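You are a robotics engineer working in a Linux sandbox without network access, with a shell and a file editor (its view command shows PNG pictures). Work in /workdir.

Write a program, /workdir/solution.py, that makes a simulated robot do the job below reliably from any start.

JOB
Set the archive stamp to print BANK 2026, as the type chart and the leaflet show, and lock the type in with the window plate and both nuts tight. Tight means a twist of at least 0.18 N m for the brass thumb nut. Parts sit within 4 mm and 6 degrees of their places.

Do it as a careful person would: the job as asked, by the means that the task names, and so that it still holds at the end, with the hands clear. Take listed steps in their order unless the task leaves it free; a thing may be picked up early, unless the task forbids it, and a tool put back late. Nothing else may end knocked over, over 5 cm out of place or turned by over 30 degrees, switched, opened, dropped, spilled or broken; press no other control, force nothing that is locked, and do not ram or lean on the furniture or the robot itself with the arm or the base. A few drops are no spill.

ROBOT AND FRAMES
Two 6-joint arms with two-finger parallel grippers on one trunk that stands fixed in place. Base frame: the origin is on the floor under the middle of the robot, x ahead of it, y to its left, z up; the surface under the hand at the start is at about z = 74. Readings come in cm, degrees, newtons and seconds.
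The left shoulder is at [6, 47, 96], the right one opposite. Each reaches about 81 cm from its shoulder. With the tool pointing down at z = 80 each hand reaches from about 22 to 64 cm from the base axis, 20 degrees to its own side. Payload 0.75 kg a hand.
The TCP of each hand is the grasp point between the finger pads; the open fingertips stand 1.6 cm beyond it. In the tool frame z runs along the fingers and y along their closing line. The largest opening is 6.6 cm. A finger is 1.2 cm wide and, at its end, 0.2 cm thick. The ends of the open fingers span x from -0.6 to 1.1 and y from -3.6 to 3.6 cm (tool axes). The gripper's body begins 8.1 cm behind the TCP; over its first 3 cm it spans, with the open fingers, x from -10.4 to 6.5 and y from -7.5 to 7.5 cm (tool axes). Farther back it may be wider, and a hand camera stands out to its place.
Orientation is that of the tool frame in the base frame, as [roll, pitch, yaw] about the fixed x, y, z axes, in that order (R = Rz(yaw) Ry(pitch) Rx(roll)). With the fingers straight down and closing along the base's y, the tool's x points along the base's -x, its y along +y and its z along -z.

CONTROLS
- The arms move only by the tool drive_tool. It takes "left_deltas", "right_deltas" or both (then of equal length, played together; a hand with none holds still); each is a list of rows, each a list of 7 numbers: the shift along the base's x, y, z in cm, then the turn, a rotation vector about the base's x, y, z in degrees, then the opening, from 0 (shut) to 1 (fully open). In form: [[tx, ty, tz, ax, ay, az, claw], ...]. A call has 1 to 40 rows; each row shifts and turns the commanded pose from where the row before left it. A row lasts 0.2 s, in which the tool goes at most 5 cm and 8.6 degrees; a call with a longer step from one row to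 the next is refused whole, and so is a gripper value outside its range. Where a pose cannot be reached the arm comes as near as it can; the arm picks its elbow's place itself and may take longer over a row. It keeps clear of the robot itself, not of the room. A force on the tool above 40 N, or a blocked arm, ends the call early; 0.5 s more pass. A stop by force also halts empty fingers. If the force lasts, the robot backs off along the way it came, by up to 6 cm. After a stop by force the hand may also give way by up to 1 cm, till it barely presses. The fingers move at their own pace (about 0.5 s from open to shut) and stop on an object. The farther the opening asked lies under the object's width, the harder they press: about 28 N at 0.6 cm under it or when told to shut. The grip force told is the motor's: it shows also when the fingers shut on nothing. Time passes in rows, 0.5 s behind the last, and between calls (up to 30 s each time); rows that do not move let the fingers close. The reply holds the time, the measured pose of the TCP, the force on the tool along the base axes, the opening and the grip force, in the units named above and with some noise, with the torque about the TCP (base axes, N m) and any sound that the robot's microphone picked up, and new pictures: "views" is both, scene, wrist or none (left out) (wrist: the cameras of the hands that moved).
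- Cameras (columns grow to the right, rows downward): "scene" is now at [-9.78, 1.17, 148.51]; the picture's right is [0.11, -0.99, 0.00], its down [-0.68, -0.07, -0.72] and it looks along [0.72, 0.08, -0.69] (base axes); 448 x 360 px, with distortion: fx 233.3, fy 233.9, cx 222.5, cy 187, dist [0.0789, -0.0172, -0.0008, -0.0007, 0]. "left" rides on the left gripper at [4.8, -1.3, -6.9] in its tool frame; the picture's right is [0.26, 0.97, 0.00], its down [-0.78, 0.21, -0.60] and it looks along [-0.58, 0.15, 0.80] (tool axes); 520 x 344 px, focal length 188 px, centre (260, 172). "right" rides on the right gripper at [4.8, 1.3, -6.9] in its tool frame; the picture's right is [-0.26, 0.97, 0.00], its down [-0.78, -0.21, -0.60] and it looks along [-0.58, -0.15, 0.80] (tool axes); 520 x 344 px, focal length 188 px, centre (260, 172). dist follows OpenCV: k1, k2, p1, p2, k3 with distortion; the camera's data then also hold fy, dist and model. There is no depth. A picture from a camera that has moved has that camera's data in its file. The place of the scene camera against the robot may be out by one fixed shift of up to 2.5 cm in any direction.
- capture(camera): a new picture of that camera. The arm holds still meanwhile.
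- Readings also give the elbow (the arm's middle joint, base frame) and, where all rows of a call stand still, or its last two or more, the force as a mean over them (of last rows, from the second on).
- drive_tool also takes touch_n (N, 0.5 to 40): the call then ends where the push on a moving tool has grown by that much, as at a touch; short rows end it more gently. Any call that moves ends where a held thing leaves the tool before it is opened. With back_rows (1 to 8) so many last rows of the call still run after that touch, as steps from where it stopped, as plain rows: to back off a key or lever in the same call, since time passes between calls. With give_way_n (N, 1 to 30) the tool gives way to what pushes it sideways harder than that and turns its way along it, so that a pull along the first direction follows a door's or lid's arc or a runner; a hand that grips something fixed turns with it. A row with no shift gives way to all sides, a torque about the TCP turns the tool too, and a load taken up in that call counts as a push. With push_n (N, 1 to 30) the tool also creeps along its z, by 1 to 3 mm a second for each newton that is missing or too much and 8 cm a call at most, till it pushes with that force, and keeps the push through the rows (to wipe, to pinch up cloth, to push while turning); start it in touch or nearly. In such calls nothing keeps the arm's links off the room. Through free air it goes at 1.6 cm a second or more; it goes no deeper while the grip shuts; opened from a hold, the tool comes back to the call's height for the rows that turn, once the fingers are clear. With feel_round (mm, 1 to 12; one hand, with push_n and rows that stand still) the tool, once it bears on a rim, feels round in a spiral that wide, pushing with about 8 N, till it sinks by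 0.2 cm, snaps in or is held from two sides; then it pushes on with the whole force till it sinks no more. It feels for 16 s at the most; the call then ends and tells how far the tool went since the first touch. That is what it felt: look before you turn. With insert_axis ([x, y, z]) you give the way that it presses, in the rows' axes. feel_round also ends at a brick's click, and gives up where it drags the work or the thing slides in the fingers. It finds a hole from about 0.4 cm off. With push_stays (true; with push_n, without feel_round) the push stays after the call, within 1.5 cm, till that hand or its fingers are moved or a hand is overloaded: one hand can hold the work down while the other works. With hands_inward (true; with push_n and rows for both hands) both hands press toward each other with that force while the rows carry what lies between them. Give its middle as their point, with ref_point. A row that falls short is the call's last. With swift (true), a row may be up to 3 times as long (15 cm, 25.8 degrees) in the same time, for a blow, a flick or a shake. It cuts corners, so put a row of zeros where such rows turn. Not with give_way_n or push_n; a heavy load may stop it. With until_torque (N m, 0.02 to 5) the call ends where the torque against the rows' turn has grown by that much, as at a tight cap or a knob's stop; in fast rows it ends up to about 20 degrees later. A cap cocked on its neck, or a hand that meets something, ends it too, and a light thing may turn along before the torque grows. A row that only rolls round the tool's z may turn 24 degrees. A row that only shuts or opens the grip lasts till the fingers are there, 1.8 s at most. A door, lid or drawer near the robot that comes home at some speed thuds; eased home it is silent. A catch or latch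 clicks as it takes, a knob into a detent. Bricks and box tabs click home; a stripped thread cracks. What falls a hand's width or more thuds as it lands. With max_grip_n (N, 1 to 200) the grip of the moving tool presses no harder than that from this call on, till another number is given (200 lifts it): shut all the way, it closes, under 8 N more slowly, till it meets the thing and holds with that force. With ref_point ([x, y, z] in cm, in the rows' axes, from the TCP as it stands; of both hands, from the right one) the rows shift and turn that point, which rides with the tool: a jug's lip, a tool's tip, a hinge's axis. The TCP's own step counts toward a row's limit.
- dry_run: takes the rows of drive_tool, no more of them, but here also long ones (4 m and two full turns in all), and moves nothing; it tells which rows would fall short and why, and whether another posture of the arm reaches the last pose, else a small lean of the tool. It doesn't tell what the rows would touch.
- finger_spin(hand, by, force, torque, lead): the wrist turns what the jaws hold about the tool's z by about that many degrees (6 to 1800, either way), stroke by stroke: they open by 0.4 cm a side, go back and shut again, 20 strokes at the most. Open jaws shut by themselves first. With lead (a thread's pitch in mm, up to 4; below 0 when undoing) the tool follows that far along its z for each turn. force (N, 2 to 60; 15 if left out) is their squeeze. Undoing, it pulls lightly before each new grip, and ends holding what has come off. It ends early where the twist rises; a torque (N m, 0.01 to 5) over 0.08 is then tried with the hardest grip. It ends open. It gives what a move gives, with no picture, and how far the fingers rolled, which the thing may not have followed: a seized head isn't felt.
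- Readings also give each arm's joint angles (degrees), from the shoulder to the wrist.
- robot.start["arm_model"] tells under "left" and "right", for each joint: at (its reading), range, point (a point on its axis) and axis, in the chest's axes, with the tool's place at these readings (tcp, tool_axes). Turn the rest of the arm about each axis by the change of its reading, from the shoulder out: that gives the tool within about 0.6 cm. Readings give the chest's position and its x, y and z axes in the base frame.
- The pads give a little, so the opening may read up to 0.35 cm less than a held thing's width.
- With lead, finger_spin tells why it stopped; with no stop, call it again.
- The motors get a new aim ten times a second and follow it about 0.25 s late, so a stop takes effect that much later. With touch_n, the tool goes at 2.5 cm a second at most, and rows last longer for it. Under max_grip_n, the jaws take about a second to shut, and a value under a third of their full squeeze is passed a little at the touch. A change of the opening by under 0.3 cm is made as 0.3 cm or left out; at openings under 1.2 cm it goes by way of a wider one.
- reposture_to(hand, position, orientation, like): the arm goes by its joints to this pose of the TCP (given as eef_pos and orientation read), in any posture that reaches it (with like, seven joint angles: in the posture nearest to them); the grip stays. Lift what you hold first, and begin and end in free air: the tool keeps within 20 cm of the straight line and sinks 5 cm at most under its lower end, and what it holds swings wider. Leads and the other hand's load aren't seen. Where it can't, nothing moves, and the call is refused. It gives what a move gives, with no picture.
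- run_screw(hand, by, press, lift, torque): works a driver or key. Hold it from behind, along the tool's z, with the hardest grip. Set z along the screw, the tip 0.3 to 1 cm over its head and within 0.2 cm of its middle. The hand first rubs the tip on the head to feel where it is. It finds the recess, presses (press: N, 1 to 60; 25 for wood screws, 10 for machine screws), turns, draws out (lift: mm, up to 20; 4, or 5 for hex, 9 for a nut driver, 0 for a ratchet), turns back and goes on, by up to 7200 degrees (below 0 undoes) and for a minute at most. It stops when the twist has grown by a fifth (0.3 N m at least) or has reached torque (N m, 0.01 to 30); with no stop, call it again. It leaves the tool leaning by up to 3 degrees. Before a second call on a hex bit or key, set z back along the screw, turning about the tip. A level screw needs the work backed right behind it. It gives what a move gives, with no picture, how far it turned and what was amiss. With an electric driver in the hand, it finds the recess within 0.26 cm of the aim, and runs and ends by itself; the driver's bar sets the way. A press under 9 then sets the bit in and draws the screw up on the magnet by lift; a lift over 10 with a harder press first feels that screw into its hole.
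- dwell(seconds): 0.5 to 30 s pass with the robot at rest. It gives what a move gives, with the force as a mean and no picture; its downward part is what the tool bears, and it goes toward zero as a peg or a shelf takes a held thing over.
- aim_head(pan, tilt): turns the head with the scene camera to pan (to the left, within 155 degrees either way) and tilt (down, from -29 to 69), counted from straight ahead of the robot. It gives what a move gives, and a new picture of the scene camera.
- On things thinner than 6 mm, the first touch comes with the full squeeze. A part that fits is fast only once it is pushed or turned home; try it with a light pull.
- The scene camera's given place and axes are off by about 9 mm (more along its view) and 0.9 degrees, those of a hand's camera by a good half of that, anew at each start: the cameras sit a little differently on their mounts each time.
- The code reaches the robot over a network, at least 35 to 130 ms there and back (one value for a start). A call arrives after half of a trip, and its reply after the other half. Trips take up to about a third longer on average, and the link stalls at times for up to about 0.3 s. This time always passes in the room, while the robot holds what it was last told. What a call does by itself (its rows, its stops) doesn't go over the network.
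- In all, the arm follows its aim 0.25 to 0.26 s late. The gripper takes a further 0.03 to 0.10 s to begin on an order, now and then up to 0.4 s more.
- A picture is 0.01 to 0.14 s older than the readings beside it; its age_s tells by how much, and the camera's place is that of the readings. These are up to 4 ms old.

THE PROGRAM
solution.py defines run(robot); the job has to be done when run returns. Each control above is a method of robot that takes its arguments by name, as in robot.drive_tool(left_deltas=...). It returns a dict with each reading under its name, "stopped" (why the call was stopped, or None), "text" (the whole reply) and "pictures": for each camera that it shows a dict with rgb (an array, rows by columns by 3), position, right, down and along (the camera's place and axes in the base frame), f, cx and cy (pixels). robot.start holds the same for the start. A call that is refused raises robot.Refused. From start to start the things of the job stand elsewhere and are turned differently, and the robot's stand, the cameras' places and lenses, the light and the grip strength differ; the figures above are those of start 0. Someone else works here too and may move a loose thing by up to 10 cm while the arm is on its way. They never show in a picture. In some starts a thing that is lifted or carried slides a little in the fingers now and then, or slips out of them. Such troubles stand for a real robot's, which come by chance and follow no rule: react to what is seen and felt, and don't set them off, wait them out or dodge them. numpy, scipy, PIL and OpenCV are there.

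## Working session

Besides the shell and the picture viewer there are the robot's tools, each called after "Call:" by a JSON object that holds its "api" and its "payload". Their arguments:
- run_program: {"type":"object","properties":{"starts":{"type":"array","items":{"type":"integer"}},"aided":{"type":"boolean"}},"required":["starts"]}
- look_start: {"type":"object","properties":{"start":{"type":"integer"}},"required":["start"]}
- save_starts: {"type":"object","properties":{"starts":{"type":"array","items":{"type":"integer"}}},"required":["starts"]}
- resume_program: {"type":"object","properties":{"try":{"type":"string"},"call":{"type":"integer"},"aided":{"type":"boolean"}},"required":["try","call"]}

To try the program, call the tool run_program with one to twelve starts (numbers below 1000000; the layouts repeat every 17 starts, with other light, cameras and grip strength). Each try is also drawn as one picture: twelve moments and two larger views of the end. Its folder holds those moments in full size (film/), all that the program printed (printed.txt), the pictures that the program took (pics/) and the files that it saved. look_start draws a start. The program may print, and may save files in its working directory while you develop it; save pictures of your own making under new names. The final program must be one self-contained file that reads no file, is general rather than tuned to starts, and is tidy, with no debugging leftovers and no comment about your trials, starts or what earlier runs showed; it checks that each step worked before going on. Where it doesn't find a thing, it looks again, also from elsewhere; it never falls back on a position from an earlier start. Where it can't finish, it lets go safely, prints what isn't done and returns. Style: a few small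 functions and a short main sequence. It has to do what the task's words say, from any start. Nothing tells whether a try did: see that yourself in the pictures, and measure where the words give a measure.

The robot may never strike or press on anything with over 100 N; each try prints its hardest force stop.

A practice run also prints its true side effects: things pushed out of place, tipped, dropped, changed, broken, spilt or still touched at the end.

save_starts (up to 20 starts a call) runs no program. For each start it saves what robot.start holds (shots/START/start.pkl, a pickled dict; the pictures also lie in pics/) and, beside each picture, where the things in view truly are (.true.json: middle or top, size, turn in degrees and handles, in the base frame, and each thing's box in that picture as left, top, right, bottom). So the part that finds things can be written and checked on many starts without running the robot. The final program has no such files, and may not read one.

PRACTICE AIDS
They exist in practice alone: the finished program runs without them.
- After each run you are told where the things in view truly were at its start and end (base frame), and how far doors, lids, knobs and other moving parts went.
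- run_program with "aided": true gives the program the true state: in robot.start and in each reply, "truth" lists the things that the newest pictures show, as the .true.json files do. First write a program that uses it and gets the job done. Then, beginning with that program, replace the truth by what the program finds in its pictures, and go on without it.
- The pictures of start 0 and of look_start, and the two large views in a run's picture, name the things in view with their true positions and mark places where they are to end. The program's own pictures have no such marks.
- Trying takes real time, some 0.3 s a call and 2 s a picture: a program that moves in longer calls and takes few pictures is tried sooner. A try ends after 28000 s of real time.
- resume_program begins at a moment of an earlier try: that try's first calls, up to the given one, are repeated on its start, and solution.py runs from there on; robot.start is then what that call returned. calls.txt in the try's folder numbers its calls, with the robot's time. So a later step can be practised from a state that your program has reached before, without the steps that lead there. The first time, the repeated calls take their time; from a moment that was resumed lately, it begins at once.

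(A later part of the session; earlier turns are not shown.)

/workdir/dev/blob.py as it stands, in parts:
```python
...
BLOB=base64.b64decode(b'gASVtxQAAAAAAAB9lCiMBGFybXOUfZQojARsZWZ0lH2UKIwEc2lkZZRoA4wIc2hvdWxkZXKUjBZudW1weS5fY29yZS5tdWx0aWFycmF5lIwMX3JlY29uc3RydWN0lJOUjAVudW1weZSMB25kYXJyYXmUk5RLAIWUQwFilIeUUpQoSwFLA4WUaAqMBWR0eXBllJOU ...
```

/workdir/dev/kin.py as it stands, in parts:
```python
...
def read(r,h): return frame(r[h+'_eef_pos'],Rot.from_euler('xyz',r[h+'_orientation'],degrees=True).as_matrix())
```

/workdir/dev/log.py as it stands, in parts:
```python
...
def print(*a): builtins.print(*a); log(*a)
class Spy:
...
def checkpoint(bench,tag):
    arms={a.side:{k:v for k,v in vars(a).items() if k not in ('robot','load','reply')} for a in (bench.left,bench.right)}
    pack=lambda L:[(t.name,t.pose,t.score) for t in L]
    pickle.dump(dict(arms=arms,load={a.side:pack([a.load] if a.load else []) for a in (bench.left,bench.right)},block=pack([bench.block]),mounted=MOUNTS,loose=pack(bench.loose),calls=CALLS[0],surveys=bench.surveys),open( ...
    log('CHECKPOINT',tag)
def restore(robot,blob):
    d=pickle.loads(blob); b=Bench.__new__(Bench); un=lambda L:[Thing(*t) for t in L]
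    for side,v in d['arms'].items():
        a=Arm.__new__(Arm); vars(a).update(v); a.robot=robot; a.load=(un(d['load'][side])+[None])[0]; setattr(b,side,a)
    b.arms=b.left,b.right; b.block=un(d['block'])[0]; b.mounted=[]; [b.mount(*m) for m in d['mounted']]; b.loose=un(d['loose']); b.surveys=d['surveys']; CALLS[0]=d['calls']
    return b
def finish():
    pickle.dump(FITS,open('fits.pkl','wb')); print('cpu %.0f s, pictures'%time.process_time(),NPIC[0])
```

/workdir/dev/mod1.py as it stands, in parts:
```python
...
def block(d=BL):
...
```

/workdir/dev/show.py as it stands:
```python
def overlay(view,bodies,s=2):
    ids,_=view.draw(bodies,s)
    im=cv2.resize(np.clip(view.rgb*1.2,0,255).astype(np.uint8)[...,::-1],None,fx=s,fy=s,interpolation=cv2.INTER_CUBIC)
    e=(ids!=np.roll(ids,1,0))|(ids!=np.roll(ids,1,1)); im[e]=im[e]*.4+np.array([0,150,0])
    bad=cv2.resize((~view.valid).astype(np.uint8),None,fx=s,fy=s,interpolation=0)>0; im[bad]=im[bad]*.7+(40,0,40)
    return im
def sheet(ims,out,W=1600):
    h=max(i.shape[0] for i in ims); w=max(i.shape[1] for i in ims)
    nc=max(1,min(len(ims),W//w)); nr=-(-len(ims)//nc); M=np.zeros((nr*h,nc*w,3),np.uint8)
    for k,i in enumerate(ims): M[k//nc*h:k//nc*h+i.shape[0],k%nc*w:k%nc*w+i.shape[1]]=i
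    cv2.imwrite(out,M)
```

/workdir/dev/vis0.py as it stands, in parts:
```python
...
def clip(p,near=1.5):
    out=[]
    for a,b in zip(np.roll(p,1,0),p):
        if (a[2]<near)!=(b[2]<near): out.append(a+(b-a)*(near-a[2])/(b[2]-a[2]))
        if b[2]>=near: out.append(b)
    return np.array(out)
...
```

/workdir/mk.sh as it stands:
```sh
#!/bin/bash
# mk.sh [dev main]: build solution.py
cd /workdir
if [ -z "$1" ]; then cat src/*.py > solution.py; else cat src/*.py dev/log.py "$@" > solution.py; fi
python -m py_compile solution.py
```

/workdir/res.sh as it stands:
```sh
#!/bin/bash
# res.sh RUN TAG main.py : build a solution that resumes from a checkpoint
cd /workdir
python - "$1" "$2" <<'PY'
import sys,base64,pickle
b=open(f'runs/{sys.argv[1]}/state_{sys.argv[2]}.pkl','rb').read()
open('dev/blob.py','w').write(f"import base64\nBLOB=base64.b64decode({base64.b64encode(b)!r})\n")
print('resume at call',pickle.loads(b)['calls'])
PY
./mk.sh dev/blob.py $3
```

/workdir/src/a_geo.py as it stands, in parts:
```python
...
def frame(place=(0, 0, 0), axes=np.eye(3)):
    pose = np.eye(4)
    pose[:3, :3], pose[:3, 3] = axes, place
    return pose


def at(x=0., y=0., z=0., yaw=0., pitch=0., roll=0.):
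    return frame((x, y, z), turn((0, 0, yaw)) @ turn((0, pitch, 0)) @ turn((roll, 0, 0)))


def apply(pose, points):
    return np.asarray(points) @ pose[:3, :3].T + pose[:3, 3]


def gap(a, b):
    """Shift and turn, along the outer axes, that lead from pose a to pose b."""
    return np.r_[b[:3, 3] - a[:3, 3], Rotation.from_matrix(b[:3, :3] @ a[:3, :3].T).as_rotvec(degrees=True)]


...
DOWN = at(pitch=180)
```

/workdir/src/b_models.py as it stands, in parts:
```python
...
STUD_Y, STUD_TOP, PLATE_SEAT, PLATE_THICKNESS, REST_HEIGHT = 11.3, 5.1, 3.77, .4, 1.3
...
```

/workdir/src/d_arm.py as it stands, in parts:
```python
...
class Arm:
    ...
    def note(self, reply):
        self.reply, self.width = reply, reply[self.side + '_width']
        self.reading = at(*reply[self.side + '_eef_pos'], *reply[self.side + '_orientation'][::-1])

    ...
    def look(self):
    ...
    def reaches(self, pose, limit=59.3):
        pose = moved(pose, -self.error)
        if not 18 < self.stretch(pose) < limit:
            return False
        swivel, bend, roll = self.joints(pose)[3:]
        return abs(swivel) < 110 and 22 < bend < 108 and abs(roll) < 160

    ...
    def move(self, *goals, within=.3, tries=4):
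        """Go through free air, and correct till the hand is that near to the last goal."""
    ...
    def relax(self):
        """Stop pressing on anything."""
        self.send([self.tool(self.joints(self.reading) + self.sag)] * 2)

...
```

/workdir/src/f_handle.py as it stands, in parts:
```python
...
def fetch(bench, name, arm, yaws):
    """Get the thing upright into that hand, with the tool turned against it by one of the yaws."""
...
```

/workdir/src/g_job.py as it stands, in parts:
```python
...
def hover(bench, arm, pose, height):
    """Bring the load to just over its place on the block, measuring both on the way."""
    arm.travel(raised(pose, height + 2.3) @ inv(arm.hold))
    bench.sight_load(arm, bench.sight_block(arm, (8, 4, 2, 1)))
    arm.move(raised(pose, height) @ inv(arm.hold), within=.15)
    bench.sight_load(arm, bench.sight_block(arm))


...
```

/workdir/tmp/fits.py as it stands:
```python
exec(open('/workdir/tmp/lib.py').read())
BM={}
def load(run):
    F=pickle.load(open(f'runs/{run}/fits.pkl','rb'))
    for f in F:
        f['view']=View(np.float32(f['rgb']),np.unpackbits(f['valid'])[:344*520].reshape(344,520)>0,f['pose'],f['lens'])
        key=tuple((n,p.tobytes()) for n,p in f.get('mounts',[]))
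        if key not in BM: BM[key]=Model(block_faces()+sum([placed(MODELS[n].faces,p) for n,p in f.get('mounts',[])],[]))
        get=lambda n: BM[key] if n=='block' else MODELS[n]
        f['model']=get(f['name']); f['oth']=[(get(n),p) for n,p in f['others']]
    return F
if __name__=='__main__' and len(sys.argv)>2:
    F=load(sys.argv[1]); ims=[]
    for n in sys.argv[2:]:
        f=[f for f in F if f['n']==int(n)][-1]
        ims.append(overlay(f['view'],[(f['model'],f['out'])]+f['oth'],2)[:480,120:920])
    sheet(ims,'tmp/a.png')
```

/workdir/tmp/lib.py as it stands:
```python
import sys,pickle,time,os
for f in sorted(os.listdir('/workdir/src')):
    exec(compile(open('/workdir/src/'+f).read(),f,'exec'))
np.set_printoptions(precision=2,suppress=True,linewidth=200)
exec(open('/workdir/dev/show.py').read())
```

```bash
cd /workdir && grep -v "^ \|Traceback" runs/022_start6/dev.txt | tail -75 | cut -c1-175 | head -62; grep -n "SET plate" -B9 runs/022_start9/dev.txt | cut -c1-120;  grep -n "SET plate" -B9 runs/022_start10/dev.txt | cut -c1-120
```

```text
[130]    fit A 0.88 [-0.04 0.01 -0.23 2.91 0.08 0.06]
[131]   l to [44.18 6.04 81.65] off [0.07 0.07 0.77 0.20 -0.21 -0.52] w 2.11 sag [0.01 -1.88 -0.52 -0.12 0.28 0.24] fr [0.15 1.54 0.57 0.14 0.38 0.26]
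[132]   l to [44.18 6.04 81.65] off [0.14 0.07 0.73 -0.32 -0.32 -0.14] w 2.15 sag [-0.01 -1.59 -0.37 -0.21 -0.14 -0.01] fr [0.15 1.59 0.60 0.16 0.47 0.20]
[133]   l to [44.18 6.04 81.65] off [0.28 -0.15 0.70 -0.62 -0.52 -0.13] w 2.18 sag [-0.08 -1.22 -0.44 -0.19 -0.23 -0.15] fr [0.14 1.60 0.58 0.16 0.50 0.23]
[134]   l to [44.18 6.04 81.65] off [0.37 -0.15 0.57 -0.72 -0.92 0.00] w 2.21 sag [-0.14 -1.00 -0.26 -0.16 -0.26 -0.27] fr [0.15 1.60 0.55 0.16 0.50 0.26]
[135]    fit block 0.52 [0.06 0.03 0.09 0.13 -0.28 0.10]
[135]    error l [-0.58 0.75 -0.90 -0.13 -2.53 -0.56]
[135]    fit A 0.60 [0.08 0.08 0.02 3.45 0.40 0.16]
[136]   l to [44.09 6.05 81.40] off [0.34 0.03 0.73 -0.48 -0.46 0.28] w 2.21 sag [-0.19 -0.79 -0.21 -0.27 -0.00 -0.25] fr [0.16 1.60 0.56 0.14 0.44 0.26]
[137]   l to [44.09 6.05 80.05] off [0.55 -0.13 1.96 -1.26 -1.25 -0.22] w 2.24 sag [-0.19 -0.79 -0.21 -0.27 -0.00 -0.25] fr [0.16 1.60 0.56 0.14 0.44 0.26]
[138]   l to [43.34 6.02 80.05] off [1.28 -0.02 1.83 -1.68 -2.15 0.51] w 2.28 sag [-0.19 -0.79 -0.21 -0.27 -0.00 -0.25] fr [0.16 1.60 0.56 0.14 0.44 0.26]
[139]   l to [43.90 6.04 79.85] off [0.87 -0.24 2.06 -1.62 -1.80 0.35] w 2.11 sag [-0.19 -0.79 -0.21 -0.27 -0.00 -0.25] fr [0.16 1.60 0.56 0.14 0.44 0.26]
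[140]   l to [44.27 5.25 80.00] off [0.61 0.21 1.86 -0.96 -0.89 0.43] w 2.11 sag [-0.19 -0.79 -0.21 -0.27 -0.00 -0.25] fr [0.16 1.60 0.56 0.14 0.44 0.26]
[141]   l to [44.27 5.35 79.60] off [0.61 0.01 2.18 -1.25 -1.10 0.45] w 2.15 sag [-0.19 -0.79 -0.21 -0.27 -0.00 -0.25] fr [0.16 1.60 0.56 0.14 0.44 0.26]
[141]   above 1.69
[141] Trouble: A does not go into the channel.
[142]   l to [44.87 5.36 85.78] off [-0.38 -0.06 -0.68 0.47 0.81 -0.01] w 2.11 sag [-0.19 -0.79 -0.21 -0.27 -0.00 -0.25] fr [0.16 1.60 0.56 0.14 0.44 0.26]
[143]    grip 6.6 6.6
[144]   l to [44.09 6.15 83.90] off [-0.29 0.10 -1.13 0.61 0.83 0.14] w 2.11 sag [-0.08 -1.05 -0.30 -0.16 -0.06 -0.17] fr [0.14 1.60 0.58 0.16 0.43 0.24]
[145]   l to [44.09 6.15 83.90] off [0.03 -0.14 0.55 -0.16 -0.16 -0.25] w 2.11 sag [-0.01 -1.84 -0.54 -0.02 0.17 -0.05] fr [0.14 1.57 0.57 0.17 0.42 0.23]
[146]    fit block 0.57 [-0.02 -0.05 0.04 -0.11 -0.13 -0.03]
[146]    error l [-0.53 0.79 -0.94 -0.02 -2.39 -0.53]
[146]    fit A 0.84 [-0.06 0.28 0.55 4.39 0.30 0.15]
[147]   l to [44.23 6.05 81.07] off [0.03 -0.04 0.54 0.15 -0.08 0.00] w 2.11 sag [0.02 -1.70 -0.31 0.00 -0.09 -0.14] fr [0.14 1.54 0.52 0.17 0.37 0.21]
[148]   l to [44.23 6.05 81.07] off [0.11 -0.09 0.52 -0.25 -0.46 -0.03] w 2.15 sag [0.07 -1.42 0.08 -0.21 -0.81 0.04] fr [0.14 1.55 0.53 0.18 0.39 0.22]
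[149]   l to [44.23 6.05 81.07] off [0.16 -0.13 0.51 -0.64 -0.46 -0.24] w 2.15 sag [0.09 -1.20 0.12 -0.31 -0.84 0.10] fr [0.15 1.60 0.54 0.20 0.40 0.23]
[150]   l to [44.23 6.05 81.07] off [0.15 -0.11 0.51 -0.76 -0.36 0.23] w 2.15 sag [0.05 -0.98 0.11 -0.19 -0.71 -0.10] fr [0.14 1.60 0.54 0.18 0.37 0.19]
[151]    fit block 0.54 [0.09 0.04 0.04 -0.09 -0.23 0.17]
[151]    error l [-0.60 0.73 -0.99 0.06 -2.16 -0.70]
[151]    fit A 0.83 [-0.02 0.04 0.11 -0.84 0.50 0.24]
[152]   l to [44.25 5.87 80.77] off [0.09 -0.14 0.80 -0.56 -0.34 -0.08] w 2.15 sag [0.01 -0.73 0.05 -0.07 -0.54 -0.09] fr [0.14 1.60 0.53 0.20 0.41 0.19]
[153]   l to [44.25 5.87 79.42] off [0.26 -0.35 2.03 -1.27 -1.30 -0.29] w 2.21 sag [0.01 -0.73 0.05 -0.07 -0.54 -0.09] fr [0.14 1.60 0.53 0.20 0.41 0.19]
[154]   l to [43.50 5.84 79.42] off [1.01 -0.37 2.02 -1.79 -2.08 0.07] w 2.21 sag [0.01 -0.73 0.05 -0.07 -0.54 -0.09] fr [0.14 1.60 0.53 0.20 0.41 0.19]
[155]   l to [43.94 5.86 79.20] off [0.89 -0.55 2.27 -2.18 -2.17 0.55] w 2.15 sag [0.01 -0.73 0.05 -0.07 -0.54 -0.09] fr [0.14 1.60 0.53 0.20 0.41 0.19]
[156] drive_tool STOPPED stopped in row 8 (left hand): the force on the tool passed its limit at 40 N (the readings are from after the stop); the commanded pose is now the mea
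[157] Trouble: stopped in row 8 (left hand): the force on the tool passed its limit at 40 N (the readings are from after the stop); the commanded pose is now the measured one.
[158]   l to [44.94 5.10 85.50] off [-0.06 0.17 -0.81 0.59 0.41 0.03] w 2.15 sag [0.01 -0.73 0.05 -0.07 -0.54 -0.09] fr [0.14 1.60 0.53 0.20 0.41 0.19]
[159]    grip 6.6 6.6
[160]   l to [32.99 0.99 77.95] off [-0.22 0.22 -1.01 0.44 0.21 0.28] w 2.15 sag [-0.01 -1.02 -0.07 -0.12 -0.44 -0.10] fr [0.14 1.60 0.55 0.19 0.43 0.19]
[161]   l to [32.99 0.99 77.95] off [-0.05 -0.21 0.62 -0.34 0.01 -0.22] w 2.15 sag [0.08 -1.63 -0.59 -0.16 0.33 0.12] fr [0.14 1.58 0.53 0.19 0.40 0.20]
[162]    fit A 0.91 [-0.04 0.13 0.16 2.32 0.36 0.06]
[163]   l to [33.01 0.95 75.79] off [0.00 0.03 0.14 0.28 0.29 -0.31] w 2.11 sag [0.12 -1.41 -0.44 -0.06 0.08 0.05] fr [0.14 1.53 0.50 0.17 0.34 0.18]
[164]   l to [33.01 0.95 75.29] off [0.03 -0.00 0.63 -0.02 0.29 -0.12] w 2.11 sag [0.12 -1.41 -0.44 -0.06 0.08 0.05] fr [0.14 1.53 0.50 0.17 0.34 0.18]
[166]    grip 3.91 3.89
[167]   l to [33.01 1.84 79.89] off [0.10 -0.02 0.25 0.00 0.20 -0.04] w 3.89 sag [0.12 -1.41 -0.44 -0.06 0.08 0.05] fr [0.14 1.53 0.50 0.17 0.34 0.18]
[168]   l to [33.02 0.90 84.40] off [-0.03 0.11 -0.55 0.34 0.04 0.13] w 3.89 sag [0.05 -1.38 -0.24 0.01 -0.21 -0.03] fr [0.13 1.52 0.54 0.19 0.28 0.20]
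[169]    recognise A 0.83 [32.68 1.01 73.67] -2
[169]    fit A 0.93 [-0.00 0.06 -0.10 -0.15 0.75 0.34]
[169]    error l [-0.73 0.71 -0.89 0.18 -2.91 -0.71]
[170]   l to [32.68 0.98 80.40] off [-0.06 0.02 -0.11 0.29 0.28 -0.11] w 3.89 sag [0.06 -1.66 -0.59 -0.10 0.16 0.09] fr [0.13 1.51 0.53 0.19 0.27 0.20]
[171]    fit A 0.93 [0.02 -0.02 -0.10 0.12 0.44 0.13]
[171]    error l [-0.78 0.72 -0.79 0.05 -3.35 -0.70]
[172]   l to [32.70 0.96 76.90] off [0.01 -0.02 -0.05 -0.05 0.05 -0.06] w 3.89 sag [0.07 -1.79 -0.44 -0.06 -0.04 0.04] fr [0.13 1.48 0.57 0.18 0.31 0.19]
[173]    grip 0 2.11
[174]   l to [32.71 0.95 80.31] off [0.20 -0.12 0.41 -0.30 -0.29 -0.22] w 2.11 sag [0.05 -1.83 -0.42 -0.03 -0.01 -0.02] fr [0.12 1.47 0.57 0.17 0.31 0.17]
[175]   l to [44.20 5.88 83.63] off [-0.08 0.06 -0.16 -0.03 0.00 -0.05] w 2.11 sag [0.02 -1.74 -0.20 -0.07 -0.13 -0.12] fr [0.12 1.46 0.52 0.16 0.28 0.20]
[176]    fit block 0.56 [-0.09 -0.30 0.08 0.06 -0.08 -0.34]
[176]    error l [-0.66 1.04 -0.87 -0.00 -3.28 -0.36]
[176]    fit A 0.88 [-0.03 -0.08 -0.09 0.63 -0.02 0.02]
[177]   l to [44.21 6.00 81.42] off [0.04 0.10 0.82 0.16 -0.03 -0.20] w 2.11 sag [0.03 -1.61 -0.71 -0.06 0.27 -0.12] fr [0.12 1.46 0.50 0.16 0.26 0.20]
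[178]   l to [44.21 6.00 81.42] off [0.14 0.03 0.73 -0.14 -0.34 -0.20] w 2.11 sag [-0.00 -1.31 -0.55 -0.09 -0.18 -0.27] fr [0.12 1.53 0.54 0.17 0.36 0.16]
[179]   l to [44.21 6.00 81.42] off [0.21 -0.05 0.70 -0.34 -0.54 -0.10] w 2.11 sag [-0.04 -1.01 -0.47 -0.14 -0.40 -0.40] fr [0.13 1.59 0.56 0.18 0.41 0.19]
537-[336]    grip 5.92 5.92
538-[337]   l to [45.00 13.45 82.87] off [0.11 -0.11 0.18 -0.10 -0.20 -0.01] w 5.92 sag [-0.14 -1.75 -0.28 0.05 -0.21 -0
539-[338]    fit block 0.84 [0.08 -0.01 -0.24 0.02 -1.35 0.27]
540-[338]    error l [0.01 0.45 -0.05 -1.91 -1.14 0.06]
541-[338]    fit plate 0.64 [0.12 0.13 0.07 0.40 -0.02 -0.00]
542-[338]    fit plate 0.63 [0.01 0.12 0.18 0.58 -0.01 -0.28]
543-[338]    fit plate 0.64 [0.14 0.13 -0.32 1.42 -0.02 -0.17]
544-[338]    fit plate 0.62 [0.18 0.08 -0.34 -1.53 -0.06 0.19]
545-[338]    fit plate 0.72 [0.08 0.03 -0.51 -0.30 -0.14 0.06]
546:[338] SET plate 0.72 [0.09 0.03 1.29 -0.30 -0.13 0.06]
664-[400]    grip 5.91 5.9
665-[401]   l to [44.66 12.94 83.28] off [0.09 -0.04 0.38 -0.48 -0.33 0.10] w 5.9 sag [-0.16 -1.67 -0.89 -0.09 0.25 -0.2
666-[402]    fit block 0.87 [0.01 0.08 -0.07 -0.16 -0.16 0.08]
667-[402]    error l [-0.55 0.14 -0.28 -0.36 -1.57 0.29]
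668-[402]    fit plate 0.72 [0.10 0.03 0.33 -0.33 -0.05 0.11]
669-[402]    fit plate 0.66 [-0.01 0.31 -0.02 -0.33 -0.02 0.00]
670-[402]    fit plate 0.72 [0.09 0.03 -0.20 -0.26 -0.05 0.09]
671-[402]    fit plate 0.67 [0.11 0.03 -0.56 -1.00 -0.05 0.13]
672-[402]    fit plate 0.70 [0.10 0.02 -0.63 -2.58 -0.06 0.06]
673:[402] SET plate 0.72 [0.09 0.04 0.40 -0.26 -0.07 0.09]
```

```bash
cd /workdir && grep -v "^ \|Traceback" runs/022_start6/dev.txt | sed -n '/CHECKPOINT 1/,/^\[131\]/p' | cut -c1-175 | cut -c1-135; python - <<'E'
exec(open('tmp/fits.py').read().split('if __name__')[0])
ims=[]
for run,n,k in (('022_start6',130,0),('022_start6',135,0),('022_start9',338,-1),('022_start10',402,-3)):
    f=[f for f in load(run) if f['n']==n][k]; v=f['view']
    raw=cv2.resize(np.uint8(np.clip(v.rgb*1.2,0,255))[...,::-1],None,fx=2,fy=2,interpolation=cv2.INTER_CUBIC)
    ims.append(np.hstack([raw[:600,360:740],overlay(f['view'],[(f['model'],f['out'])]+f['oth'],2)[:600,360:740]]))
sheet(ims,'tmp/a.png')
E
```

```text
[67] CHECKPOINT 1
[68]   l to [55.77 6.03 82.84] off [-0.01 0.10 -0.00 0.08 -0.19 -0.25] w 3.8 sag [0.02 -1.38 -0.95 -0.12 0.27 0.14] fr [0.14 1.06 0.57 
[69]    recognise A 0.80 [56.05 0.76 74.13] -1
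[69]    fit A 0.91 [-0.01 0.01 0.15 0.53 0.56 -0.28]
[69]    error l [-0.58 -0.48 -0.87 1.22 -2.89 0.05]
[70]   l to [55.38 3.24 79.60] off [0.12 -0.08 0.33 -0.34 -0.41 0.09] w 3.8 sag [-0.04 -1.26 -1.18 -0.09 0.32 -0.23] fr [0.14 1.07 0.56
[71]    fit A 0.91 [-0.06 0.09 -0.09 0.14 -0.06 0.36]
[71]    error l [-0.57 -0.47 -0.79 1.08 -2.83 0.05]
[72]   l to [55.85 1.34 76.77] off [-0.10 0.04 0.06 -0.01 0.13 0.02] w 3.8 sag [-0.04 -1.13 -1.22 -0.01 0.46 -0.29] fr [0.14 1.10 0.57 
[73]    grip 0 2.11
[74]   l to [55.75 1.34 80.34] off [-0.32 0.20 -1.08 0.95 1.25 0.13] w 2.11 sag [-0.03 -0.84 -1.71 0.12 0.56 -0.37] fr [0.14 1.11 0.58 
[75]   l to [33.01 1.53 78.34] off [0.17 -0.27 0.34 -0.58 -0.42 -0.18] w 2.11 sag [-0.01 -1.29 -1.54 -0.10 0.23 -0.04] fr [0.14 1.21 0.
[76]    fit A 0.91 [-0.04 -0.48 -0.05 1.25 0.56 0.31]
[77]   l to [33.03 2.07 76.36] off [0.17 -0.29 0.56 -0.51 -0.05 -0.20] w 2.11 sag [-0.00 -1.20 -1.25 0.26 0.23 -0.50] fr [0.14 1.21 0.6
[79]    grip 3.91 3.89
[80]   l to [33.21 4.14 80.16] off [0.23 -0.23 0.29 -0.19 -0.00 -0.11] w 3.89 sag [-0.00 -1.20 -1.25 0.26 0.23 -0.50] fr [0.14 1.21 0.6
[81]   l to [33.18 0.44 84.40] off [-0.09 0.09 -0.28 0.19 0.17 -0.05] w 3.89 sag [-0.04 -1.23 -0.89 -0.10 0.02 -0.11] fr [0.13 1.22 0.6
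[82]    recognise A 0.84 [32.56 0.81 73.83] 2
[82]    fit A 0.94 [-0.02 0.05 0.07 0.82 -0.35 -0.35]
[82]    error l [-0.52 -0.32 -0.86 0.25 -2.49 0.07]
[83]   l to [32.54 0.77 80.40] off [0.02 -0.05 0.07 -0.30 0.10 0.08] w 3.89 sag [-0.03 -1.31 -1.19 -0.05 0.20 -0.17] fr [0.13 1.21 0.67
[84]    fit A 0.92 [0.02 0.04 -0.07 0.09 0.49 0.37]
[84]    error l [-0.57 -0.32 -0.79 0.18 -2.98 0.07]
[85]   l to [32.56 0.81 76.90] off [-0.10 -0.03 0.02 0.09 -0.08 0.23] w 3.89 sag [-0.07 -1.27 -1.21 0.06 0.27 -0.21] fr [0.14 1.22 0.66
[86]    grip 0 2.11
[87]   l to [32.45 0.82 80.25] off [0.22 -0.14 0.13 -0.60 -0.42 0.27] w 2.11 sag [-0.00 -1.24 -1.24 0.01 0.27 -0.02] fr [0.15 1.23 0.65
[88]   l to [44.21 5.90 83.57] off [-0.09 0.04 -0.12 0.38 0.31 0.01] w 2.11 sag [-0.05 -1.17 -1.26 -0.01 0.54 0.06] fr [0.14 1.21 0.66 
[89]    fit block 0.58 [-0.06 -0.67 0.05 -0.03 -0.02 0.51]
[89]    error l [-0.56 0.36 -0.84 0.19 -2.96 -0.44]
[89]    fit A 0.90 [-0.04 -0.11 -0.11 0.71 0.05 0.04]
[90]   l to [44.22 6.05 81.38] off [0.04 0.09 0.86 -0.20 -0.23 -0.08] w 2.11 sag [-0.01 -1.38 -1.02 -0.02 0.12 0.07] fr [0.14 1.20 0.67
[91]   l to [44.22 6.05 81.38] off [0.13 -0.22 0.86 -0.79 -0.34 -0.31] w 2.11 sag [-0.05 -0.93 -1.10 -0.02 -0.10 -0.02] fr [0.15 1.30 0
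[92]   l to [44.22 6.05 81.38] off [0.22 -0.13 0.66 -0.58 -0.94 -0.27] w 2.15 sag [-0.08 -0.60 -0.98 0.13 -0.18 -0.22] fr [0.16 1.38 0.
[93]   l to [44.22 6.05 81.38] off [0.24 -0.17 0.67 -0.29 -0.63 -0.17] w 2.15 sag [-0.07 -0.26 -1.08 -0.02 0.06 -0.25] fr [0.15 1.45 0.
[94]    fit block 0.56 [0.02 -0.05 0.10 0.08 -0.35 0.17]
[94]    error l [-0.54 0.41 -0.94 0.10 -2.62 -0.61]
[94]    fit A 0.82 [0.02 -0.02 0.02 -0.29 0.26 0.08]
[95]   l to [44.19 5.96 81.16] off [0.38 -0.10 0.79 -0.68 -0.64 0.01] w 2.15 sag [-0.06 -0.10 -0.80 -0.14 -0.09 -0.28] fr [0.15 1.49 0.
[96]   l to [44.19 5.96 79.81] off [0.52 0.03 1.38 -0.87 -1.34 0.13] w 2.21 sag [-0.06 -0.10 -0.80 -0.14 -0.09 -0.28] fr [0.15 1.49 0.5
[97]   l to [43.44 5.93 79.81] off [1.20 0.18 1.34 -1.48 -1.76 0.83] w 2.15 sag [-0.06 -0.10 -0.80 -0.14 -0.09 -0.28] fr [0.15 1.49 0.5
[98]   l to [43.95 5.95 79.59] off [1.00 0.06 1.49 -1.22 -1.87 0.56] w 2.15 sag [-0.06 -0.10 -0.80 -0.14 -0.09 -0.28] fr [0.15 1.49 0.5
[99] drive_tool STOPPED stopped in row 7 (left hand): the force on the tool passed its limit at 40 N (the readings are from after the s
[100] Trouble: stopped in row 7 (left hand): the force on the tool passed its limit at 40 N (the readings are from after the stop); the
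[101]   l to [45.06 5.94 85.15] off [0.02 -0.00 -1.15 0.27 0.41 0.40] w 2.11 sag [-0.06 -0.10 -0.80 -0.14 -0.09 -0.28] fr [0.15 1.49 0.
[102]    grip 6.6 6.6
[103]   l to [44.18 6.06 83.66] off [-0.29 0.11 -1.21 0.87 1.00 0.22] w 2.11 sag [-0.08 -0.55 -0.83 -0.10 0.23 -0.15] fr [0.15 1.59 0.5
[104]   l to [44.18 6.06 83.66] off [-0.01 -0.11 0.11 -0.09 -0.02 -0.19] w 2.11 sag [0.00 -1.35 -0.75 0.04 0.11 0.03] fr [0.15 1.56 0.5
[105]    fit block 0.60 [-0.01 -0.04 -0.03 -0.15 -0.11 -0.08]
[105]    error l [-0.50 0.42 -0.92 0.25 -2.50 -0.53]
[105]    fit A 0.69 [-0.02 0.15 0.72 -10.23 -0.05 -0.03]
[106]   l to [44.35 5.51 80.63] off [-0.02 -0.01 0.65 0.04 -0.02 -0.48] w 2.11 sag [0.03 -1.36 -0.64 0.07 0.05 -0.04] fr [0.15 1.56 0.5
[107]   l to [44.35 5.51 80.63] off [0.00 -0.02 0.64 0.14 -0.31 -0.22] w 2.11 sag [0.06 -0.93 -0.48 0.05 -0.47 -0.51] fr [0.15 1.58 0.5
[108]   l to [44.35 5.51 80.63] off [0.07 -0.04 0.65 -0.16 -0.32 -0.23] w 2.11 sag [0.11 -0.70 -0.38 -0.09 -0.75 -0.58] fr [0.14 1.60 0
[109]   l to [44.35 5.51 80.63] off [0.09 -0.05 0.66 -0.26 -0.43 -0.15] w 2.11 sag [0.12 -0.43 -0.35 -0.15 -0.89 -0.68] fr [0.14 1.60 0
[110]    fit block 0.56 [0.00 -0.14 -0.12 0.38 -0.18 -0.32]
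[110]    error l [-0.47 0.61 -0.77 -0.13 -2.34 -0.21]
[110]    fit A 0.80 [-0.02 -0.07 0.13 -3.00 -0.04 -0.03]
[111] drive_tool STOPPED stopped in row 5 (left hand): the force on the tool passed its limit at 40 N (the readings are from after the 
[112] Trouble: stopped in row 5 (left hand): the force on the tool passed its limit at 40 N (the readings are from after the stop); the
[113]   l to [44.47 5.51 85.47] off [0.01 -0.03 -1.39 0.17 0.41 0.27] w 2.11 sag [0.13 -0.12 -0.37 -0.23 -0.95 -0.73] fr [0.15 1.60 0.6
[114]    grip 6.6 6.6
[115]   l to [32.91 0.51 77.42] off [-0.12 0.14 -1.35 0.40 0.51 0.73] w 2.11 sag [0.10 -0.57 -0.48 -0.13 -0.50 -0.55] fr [0.15 1.60 0.6
[116]   l to [32.91 0.51 77.42] off [-0.12 0.18 -0.21 0.48 0.29 -0.11] w 2.11 sag [0.03 -1.37 -0.27 0.16 -0.07 -0.06] fr [0.15 1.57 0.6
[117]    fit A 0.88 [0.02 -0.27 -0.19 -4.40 0.04 -0.01]
[118]   l to [32.92 0.62 75.59] off [-0.09 0.06 0.33 0.14 -0.13 0.53] w 2.11 sag [0.04 -1.43 -0.38 0.17 -0.15 -0.13] fr [0.15 1.58 0.62
[120]    grip 3.91 3.89
[121]   l to [32.55 -0.51 79.86] off [-0.06 0.12 -0.50 0.27 0.22 -0.10] w 3.89 sag [0.04 -1.43 -0.38 0.17 -0.15 -0.13] fr [0.15 1.58 0.
[122]   l to [32.91 0.94 84.40] off [0.17 -0.05 -0.21 0.01 -0.21 -0.09] w 3.89 sag [0.03 -1.50 -1.05 0.22 0.33 -0.15] fr [0.15 1.58 0.6
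[123]    recognise A 0.84 [32.81 1.10 73.91] -15
[123]    fit A 0.94 [-0.00 0.05 0.11 -0.17 0.20 0.15]
[123]    error l [-0.51 0.59 -0.88 -0.01 -2.58 -0.21]
[124]   l to [32.79 1.05 80.40] off [0.04 0.01 -0.01 0.22 -0.16 0.00] w 3.89 sag [-0.02 -1.80 -0.80 0.07 0.46 -0.23] fr [0.15 1.57 0.66
[125]    fit A 0.93 [0.02 -0.00 -0.08 -0.17 0.29 0.31]
[125]    error l [-0.54 0.58 -0.80 0.07 -2.90 -0.21]
[126]   l to [32.81 1.05 76.90] off [0.01 -0.01 0.03 -0.18 0.06 -0.03] w 3.89 sag [0.00 -1.86 -0.69 -0.05 0.36 -0.17] fr [0.16 1.56 0.6
[127]    grip 0 2.11
[128]   l to [32.81 1.04 80.39] off [0.17 -0.14 0.63 -0.07 -0.19 0.30] w 2.11 sag [-0.02 -1.82 -0.75 0.02 0.43 -0.23] fr [0.15 1.57 0.6
[129]   l to [44.19 5.89 83.71] off [-0.04 0.01 -0.29 0.04 -0.01 0.27] w 2.11 sag [-0.03 -1.74 -0.32 -0.05 -0.01 -0.06] fr [0.15 1.55 0
[130]    fit block 0.54 [0.00 -0.17 0.03 0.06 -0.09 0.25]
[130]    error l [-0.55 0.77 -0.82 0.01 -2.81 -0.46]
[130]    fit A 0.88 [-0.04 0.01 -0.23 2.91 0.08 0.06]
[131]   l to [44.18 6.04 81.65] off [0.07 0.07 0.77 0.20 -0.21 -0.52] w 2.11 sag [0.01 -1.88 -0.52 -0.12 0.28 0.24] fr [0.15 1.54 0.57 
```

View /workdir/tmp/a.png

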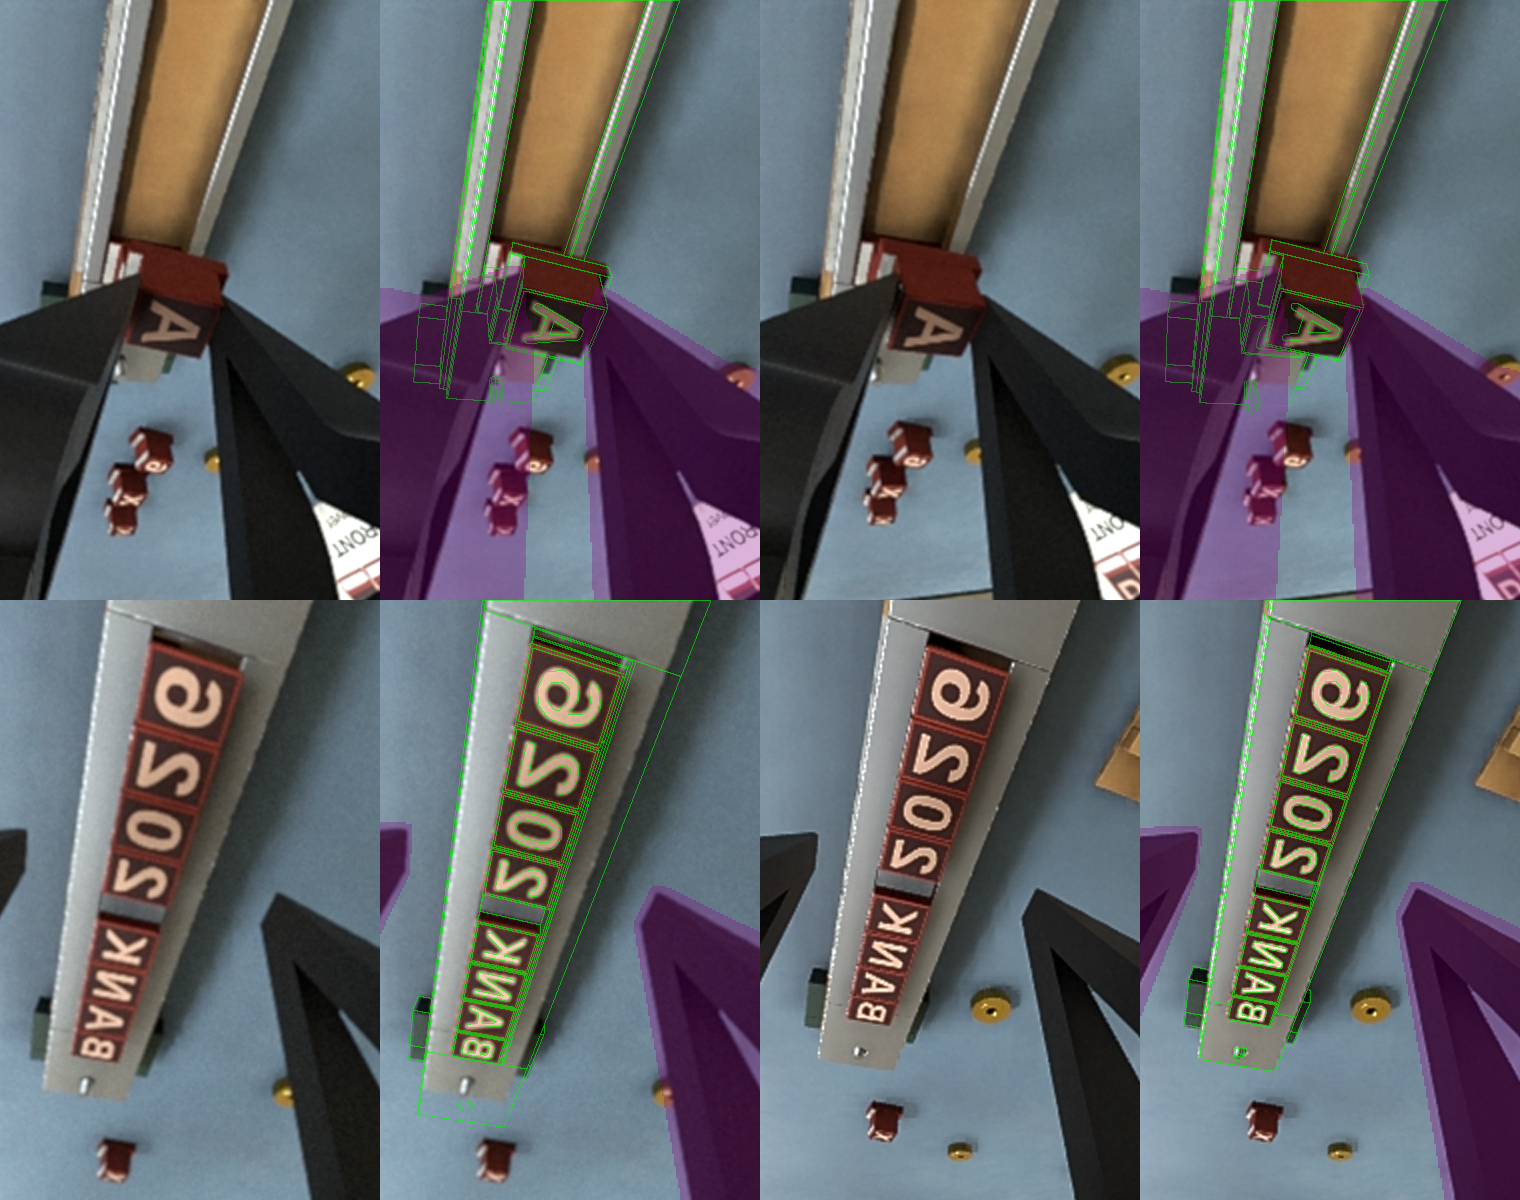

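```bash
cd /workdir && for r in 022_start1 022_start10; do grep -n "pressed" -B16 -A2 runs/$r/dev.txt | cut -c1-112; done; grep -n "stroke 3" -B4 -A22 runs/022_start1/dev.txt | cut -c1-170 | head -30; grep -n "stroke 6" -B8 runs/022_start1/dev.txt | cut -c1-300
```

```text
551-[337]    grip 0 2.46
552-[338]   r to [32.76 1.35 79.32] off [0.06 0.13 -0.02 -0.06 0.10 0.19] w 2.46 sag [-0.02 -1.56 -1.00 -0.09 0.
553-[339]   r to [44.55 -1.14 83.92] off [-0.00 -0.02 0.46 0.17 -0.29 0.05] w 2.46 sag [-0.02 -1.74 -0.65 -0.11 
554-[340]    fit block 0.81 [-0.51 -0.06 -0.06 -0.94 -0.05 2.33]
555-[340]    error r [-0.43 0.45 -0.46 -3.05 -2.65 -2.35]
556-[340]    fit nut 0.67 [0.19 -0.02 0.05 -0.00 -0.38 0.03]
557-[341]   r to [44.55 -1.31 81.57] off [0.04 -0.13 -0.73 -0.37 0.54 -0.22] w 2.46 sag [-0.04 -1.05 -1.31 -0.03
558-[342]   r to [44.55 -1.31 81.57] off [-0.00 -0.06 -0.48 -0.28 0.46 0.08] w 2.43 sag [0.03 -1.50 -0.86 -0.08 
559-[343]   r to [44.55 -1.31 81.57] off [-0.05 -0.05 -0.15 -0.10 -0.25 -0.31] w 2.43 sag [0.06 -1.95 -0.41 -0.1
560-[344]    fit block 0.81 [0.10 0.01 -0.02 -0.16 0.04 -0.22]
561-[344]    error r [-0.49 0.42 -0.47 -2.89 -2.70 -2.14]
562-[344]    fit nut 0.60 [0.10 -0.01 -0.03 -0.00 -1.48 0.01]
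563-[345]   r to [44.55 -1.43 81.29] off [-0.10 0.03 0.07 -0.06 -0.08 0.29] w 2.43 sag [0.02 -1.67 -0.86 -0.03 0
564-[346]   r to [44.55 -1.43 81.29] off [-0.07 -0.06 -0.41 0.14 0.12 0.00] w 2.43 sag [-0.04 -1.52 -1.09 0.02 0
565-[347]   r to [44.55 -1.43 81.29] off [0.01 -0.04 0.00 -0.19 0.40 0.09] w 2.43 sag [-0.01 -1.34 -1.54 -0.07 0
566-[348]   r to [44.56 -1.47 79.70] off [0.02 0.05 0.64 0.34 -0.38 -0.19] w 2.43 sag [0.03 -1.70 -1.09 -0.13 0.
567:[348]   pressed [0.03 0.01 -0.56 1.53 -1.50 96.77]
568-[349]    roll 160 {'until_torque': 0.15} -> 159.4 Tz 0.02 w 2.43 [44.57 -1.38 80.21]
569-[349]   turned 204.39478730463767 [-0.06 -0.20 -0.69 -1.37 -1.26 -111.93]
--
707-[444]    error l [0.30 0.27 -0.31 0.25 0.70 0.09]
708-[445]   l to [32.64 0.47 75.95] off [-0.06 0.00 -0.00 0.30 -0.02 -0.25] w 4.22 sag [0.01 -1.95 -0.11 0.01 0.
709-[446]    grip 0 2.4
710-[447]   l to [32.59 0.50 79.30] off [-0.16 0.21 -0.21 0.57 0.59 -0.40] w 2.4 sag [0.06 -2.01 -0.01 -0.08 -0.
711-[448]   l to [45.40 21.31 83.90] off [0.04 0.02 -0.07 -0.25 0.18 0.43] w 2.4 sag [0.04 -2.11 -0.01 0.04 -0.2
712-[449]    fit block 0.89 [-0.05 0.32 0.08 -0.26 0.28 0.27]
713-[449]    error l [0.34 -0.10 -0.34 0.51 0.41 -0.18]
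714-[449]    fit nut 0.72 [0.14 0.02 -0.12 -0.03 -0.36 0.02]
715-[450]   l to [45.28 21.26 81.72] off [-0.02 -0.09 0.13 -0.19 -0.30 -0.32] w 2.4 sag [-0.10 -2.20 0.03 0.33 -
716-[451]    fit block 0.88 [0.04 0.01 -0.03 0.24 -0.08 0.14]
717-[451]    error l [0.34 -0.08 -0.35 0.27 0.50 -0.32]
718-[451]    fit nut 0.72 [-0.01 0.00 0.03 -0.01 -0.13 0.03]
719-[452]   l to [45.29 21.26 81.40] off [0.13 0.05 0.05 -0.07 -0.29 0.02] w 2.4 sag [-0.05 -2.07 -0.07 0.32 -0.
720-[453]   l to [45.29 21.26 81.40] off [-0.09 -0.02 -0.10 0.25 0.08 0.02] w 2.4 sag [-0.10 -2.04 -0.09 0.27 0.
721-[454]   l to [45.29 21.26 81.40] off [0.01 -0.01 -0.09 -0.14 -0.00 0.12] w 2.4 sag [-0.03 -2.09 -0.09 0.18 -
722-[455]   l to [45.30 21.24 79.71] off [0.21 -0.08 1.04 -0.56 -0.73 0.09] w 2.43 sag [-0.04 -2.13 -0.12 0.24 0
723:[455]   pressed [0.24 -0.12 -0.25 -1.24 -1.21 14.12]
724-[456]    roll 160 {'until_torque': 0.15} -> 159.4 Tz 0.13 w 2.43 [45.02 20.75 80.35]
725-[456]   turned 204.36807937537057 [-0.39 -0.58 -0.65 -0.32 0.27 168.63]
686-[411]   r to [58.40 -22.74 75.95] off [-0.19 -0.08 -0.34 0.11 0.35 0.02] w 4.18 sag [-0.02 -1.47 -0.71 0.14 
687-[412]    grip 0 2.42
688-[413]   r to [58.22 -22.81 79.15] off [0.17 0.08 -0.01 0.19 -0.30 -0.10] w 2.42 sag [0.01 -1.47 -1.01 0.02 0
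689-[414]   r to [45.40 -1.07 83.74] off [-0.02 -0.07 0.35 -0.12 -0.22 -0.11] w 2.42 sag [0.02 -1.56 -0.84 0.00 
690-[415]    fit block 0.85 [0.65 -1.01 -0.39 -1.07 -0.44 -4.77]
691-[415]    error r [0.32 0.73 -0.13 1.43 0.98 4.78]
692-[415]    fit nut 0.71 [0.07 -0.01 -0.02 0.05 -0.28 -0.04]
693-[416]   r to [45.39 -1.13 81.45] off [-0.12 -0.14 -0.48 -0.18 0.53 0.06] w 2.42 sag [-0.03 -1.11 -1.21 0.20 
694-[417]   r to [45.39 -1.13 81.45] off [-0.01 0.02 -0.02 -0.04 0.14 0.04] w 2.42 sag [0.06 -1.26 -1.64 -0.07 0
695-[418]    fit block 0.84 [0.00 0.03 0.09 -0.03 -0.13 0.00]
696-[418]    error r [0.33 0.70 -0.22 1.45 1.11 4.78]
697-[418]    fit nut 0.69 [0.02 -0.01 -0.05 0.01 0.17 -0.02]
698-[419]   r to [45.38 -1.16 81.20] off [-0.09 0.12 -0.06 -0.08 0.03 0.05] w 2.42 sag [0.07 -1.37 -1.44 -0.11 0
699-[420]   r to [45.38 -1.16 81.20] off [-0.16 -0.01 -0.10 -0.19 0.12 0.06] w 2.42 sag [0.00 -1.50 -1.23 -0.10 
700-[421]   r to [45.38 -1.16 81.20] off [0.07 0.03 0.05 0.23 -0.15 0.04] w 2.42 sag [-0.05 -1.46 -1.38 -0.09 0.
701-[422]   r to [45.45 -1.13 79.65] off [0.15 0.15 1.12 0.43 -0.37 -0.03] w 2.42 sag [-0.03 -1.40 -1.46 -0.10 0
702:[422]   pressed [0.24 0.20 -0.02 0.76 -5.18 90.24]
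703-[423]    roll 160 {'until_torque': 0.15} -> 159.5 Tz 0.13 w 2.42 [45.99 -1.62 80.51]
704-[423]   turned 204.5223334150616 [0.55 -0.80 -0.31 3.88 0.24 -109.18]
613-[380]    error r [-0.50 0.45 -0.49 -2.89 -2.70 -2.14]
614-[380]    nut 0.77 [0.00 0.00 0.01] [0.03 -0.05 -0.00]
615-[381]    grip 0 2.5
616-[382]    roll 160 {'until_torque': 0.15} -> 158.8 Tz 0.04 w 2.46 [44.54 -1.38 80.40]
617:[382] stroke 3 158.80809604961706 [0.04, 0.11, 0.04] [-0.03 -0.09 1.92]
618-[383]    true [44.9, -1.3, 78.9] 123.0 0 [78.4, 79.5]
619-[384]    grip 3.8 3.78
620-[385]    roll -160 {} -> -159.5 Tz 0.02 w 3.78 [44.73 -1.10 81.68]
621-[386]    fit nut 0.73 [0.02 -0.02 -0.01 -0.11 0.04 0.00]
622-[386]    error r [-0.52 0.47 -0.48 -2.89 -2.70 -2.14]
623-[386]    nut 0.73 [0.02 -0.02 -0.01] [-0.24 -0.32 -1.34]
624-[387]   r to [44.47 -1.34 80.34] off [-0.04 -0.01 -0.28 0.20 -0.14 -0.08] w 3.78 sag [-0.00 -1.37 -1.17 0.12 0.38 0.15] fr [0.12 1.23 0.55 0.17 0.37 0.15]
625-[388]   r to [44.47 -1.34 80.34] off [-0.02 0.03 -0.04 -0.04 0.11 0.30] w 3.78 sag [-0.01 -1.21 -1.62 0.09 0.83 0.15] fr [0.12 1.19 0.45 0.17 0.27 0.15]
626-[389]    fit nut 0.74 [0.01 0.04 -0.02 -0.12 -0.05 0.00]
627-[389]    error r [-0.54 0.43 -0.46 -2.89 -2.70 -2.14]
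628-[389]    nut 0.74 [0.02 0.03 -0.02] [-0.00 -0.07 0.01]
629-[390]    grip 0 2.46
630-[391]    roll 160 {'until_torque': 0.15} -> 159.3 Tz 0.02 w 2.43 [44.52 -1.34 80.16]
631-[391] stroke 4 159.2841120626671 [0.18, -0.17, 0.02] [-0.04 -0.05 1.77]
632-[392]    true [44.9, -1.3, 78.8] 171.0 0 [78.3, 79.4]
633-[393]    grip 3.8 3.81
634-[394]    roll -160 {} -> -159.5 Tz -0.04 w 3.81 [44.43 -1.48 80.02]
635-[395]    fit nut 0.73 [-0.02 0.01 0.00 -0.10 0.12 -0.00]
636-[395]    error r [-0.52 0.42 -0.47 -2.89 -2.70 -2.14]
637-[395]    nut 0.73 [-0.02 0.01 0.00] [-0.01 0.07 0.18]
638-[396]   r to [44.48 -1.33 80.25] off [0.04 -0.01 -0.10 -0.17 0.22 -0.12] w 3.81 sag [-0.01 -1.31 -1.46 0.07 0.72 0.28] fr [0.12 1.17 0.41 0.17 0.25 0.12]
639-[397]    fit nut 0.70 [0.01 -0.01 -0.05 -0.03 -0.21 0.00]
651-[404]   r to [44.49 -1.32 80.16] off [-0.10 -0.06 0.06 -0.20 0.26 0.16] w 3.81 sag [0.01 -1.58 -1.01 0.05 0.41 0.24] fr [0.12 1.11 0.31 0.17 0.18 0.12]
652-[405]   r to [44.49 -1.32 80.16] off [-0.00 0.04 -0.03 0.16 -0.03 -0.01] w 3.81 sag [0.00 -1.55 -1.01 0.03 0.24 0.30] fr [0.13 1.11 0.31 0.16 0.14 0.10]
653-[406]    fit nut 0.72 [0.04 -0.02 0.01 -0.13 0.15 0.00]
654-[406]    error r [-0.53 0.47 -0.45 -2.89 -2.70 -2.14]
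655-[406]    nut 0.72 [0.04 -0.02 0.01] [-0.01 -0.13 -0.01]
656-[407]    grip 0 2.5
657-[408] drive_tool STOPPED stopped in row 8 (right hand): the torque grew by the amount asked; the commanded pose is now the measured one ] | stopped in row 8 (right hand): the torque grew by the amount asked; the commanded pose is now the measured one
658-[409]    roll 160 {'until_torque': 0.15} -> -98.3 Tz 0.0 w 2.43 [44.61 -1.23 80.78]
659:[409] stroke 6 -98.25337876981018 [0.09, -0.09, 0.0] [0.04 0.06 2.57]
```

```bash
cd /workdir && cat > dev/r3.py <<'E'
def truth(arm,y):
    if 'now' not in TRUTH: return
    arm.look()
    t=min((t for t in TRUTH['now'] if 'nut' in t['name']),key=lambda t:abs(t['centre'][1]-y)+abs(t['centre'][0]-45)); b=[t for t in TRUTH['now'] if 'block' in t['name']]
    print('   true',t['centre'],t['yaw'],t['tilt'],t['foot_top_z'],[(t['centre'],t['yaw'],t['tilt']) for t in b])
def over(bench,arm,stud):
    bearing = np.degrees(np.arctan2(*(stud[:3, 3] - arm.shoulder)[1::-1]))
    fetch(bench, 'nut', arm, sorted(range(-180, 180, 15), key=abs))
    tools = [at(*stud[:3, 3], bearing, -tilt) @ at(0, 0, 2, 45) @ DOWN for tilt in np.arange(0, 12, .5)]
    tool = next((tool for tool in tools if arm.reaches(tool, 59.7)), tools[-1])
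    pose = frame(stud[:3, 3], (tool @ arm.hold)[:3, :3])
    hover(bench, arm, pose, 1)
def run(robot):
    robot=Spy(robot)
    try:
        bench=restore(robot,BLOB); arm=bench.right; side=-1
        stud=bench.block.pose@at(0,side*STUD_Y,STUD_TOP)
        if not arm.load: over(bench,arm,stud); checkpoint(bench,'over')
        arm.move(frame(apply(stud,(OFF[0],OFF[1],.5))-arm.pose[:3,:3]@arm.hold[:3,3],arm.pose[:3,:3]),within=.1)
        print(gap(stud,arm.pose@arm.hold)[:3]); truth(arm,stud[1,3])
        arm.relax()
        r=arm.robot.drive_tool(**{arm.side+'_deltas':[[0,0,0,0,0,0,0]]*3},push_n=4,feel_round=5); arm.note(r)
        print(r['time'],r['stopped'],r['text'].split('head pan')[1][18:]); print(gap(stud,arm.pose@arm.hold)[:3],arm.width); truth(arm,stud[1,3])
        arm.robot.dwell(seconds=1); arm.look(); print(gap(stud,arm.pose@arm.hold)[:3])
    except Exception: print(traceback.format_exc())
    finish()
OFF=(.25,.1)
E
./res.sh 022_start10 p dev/r3.py
```

```text
resume at call 402
```

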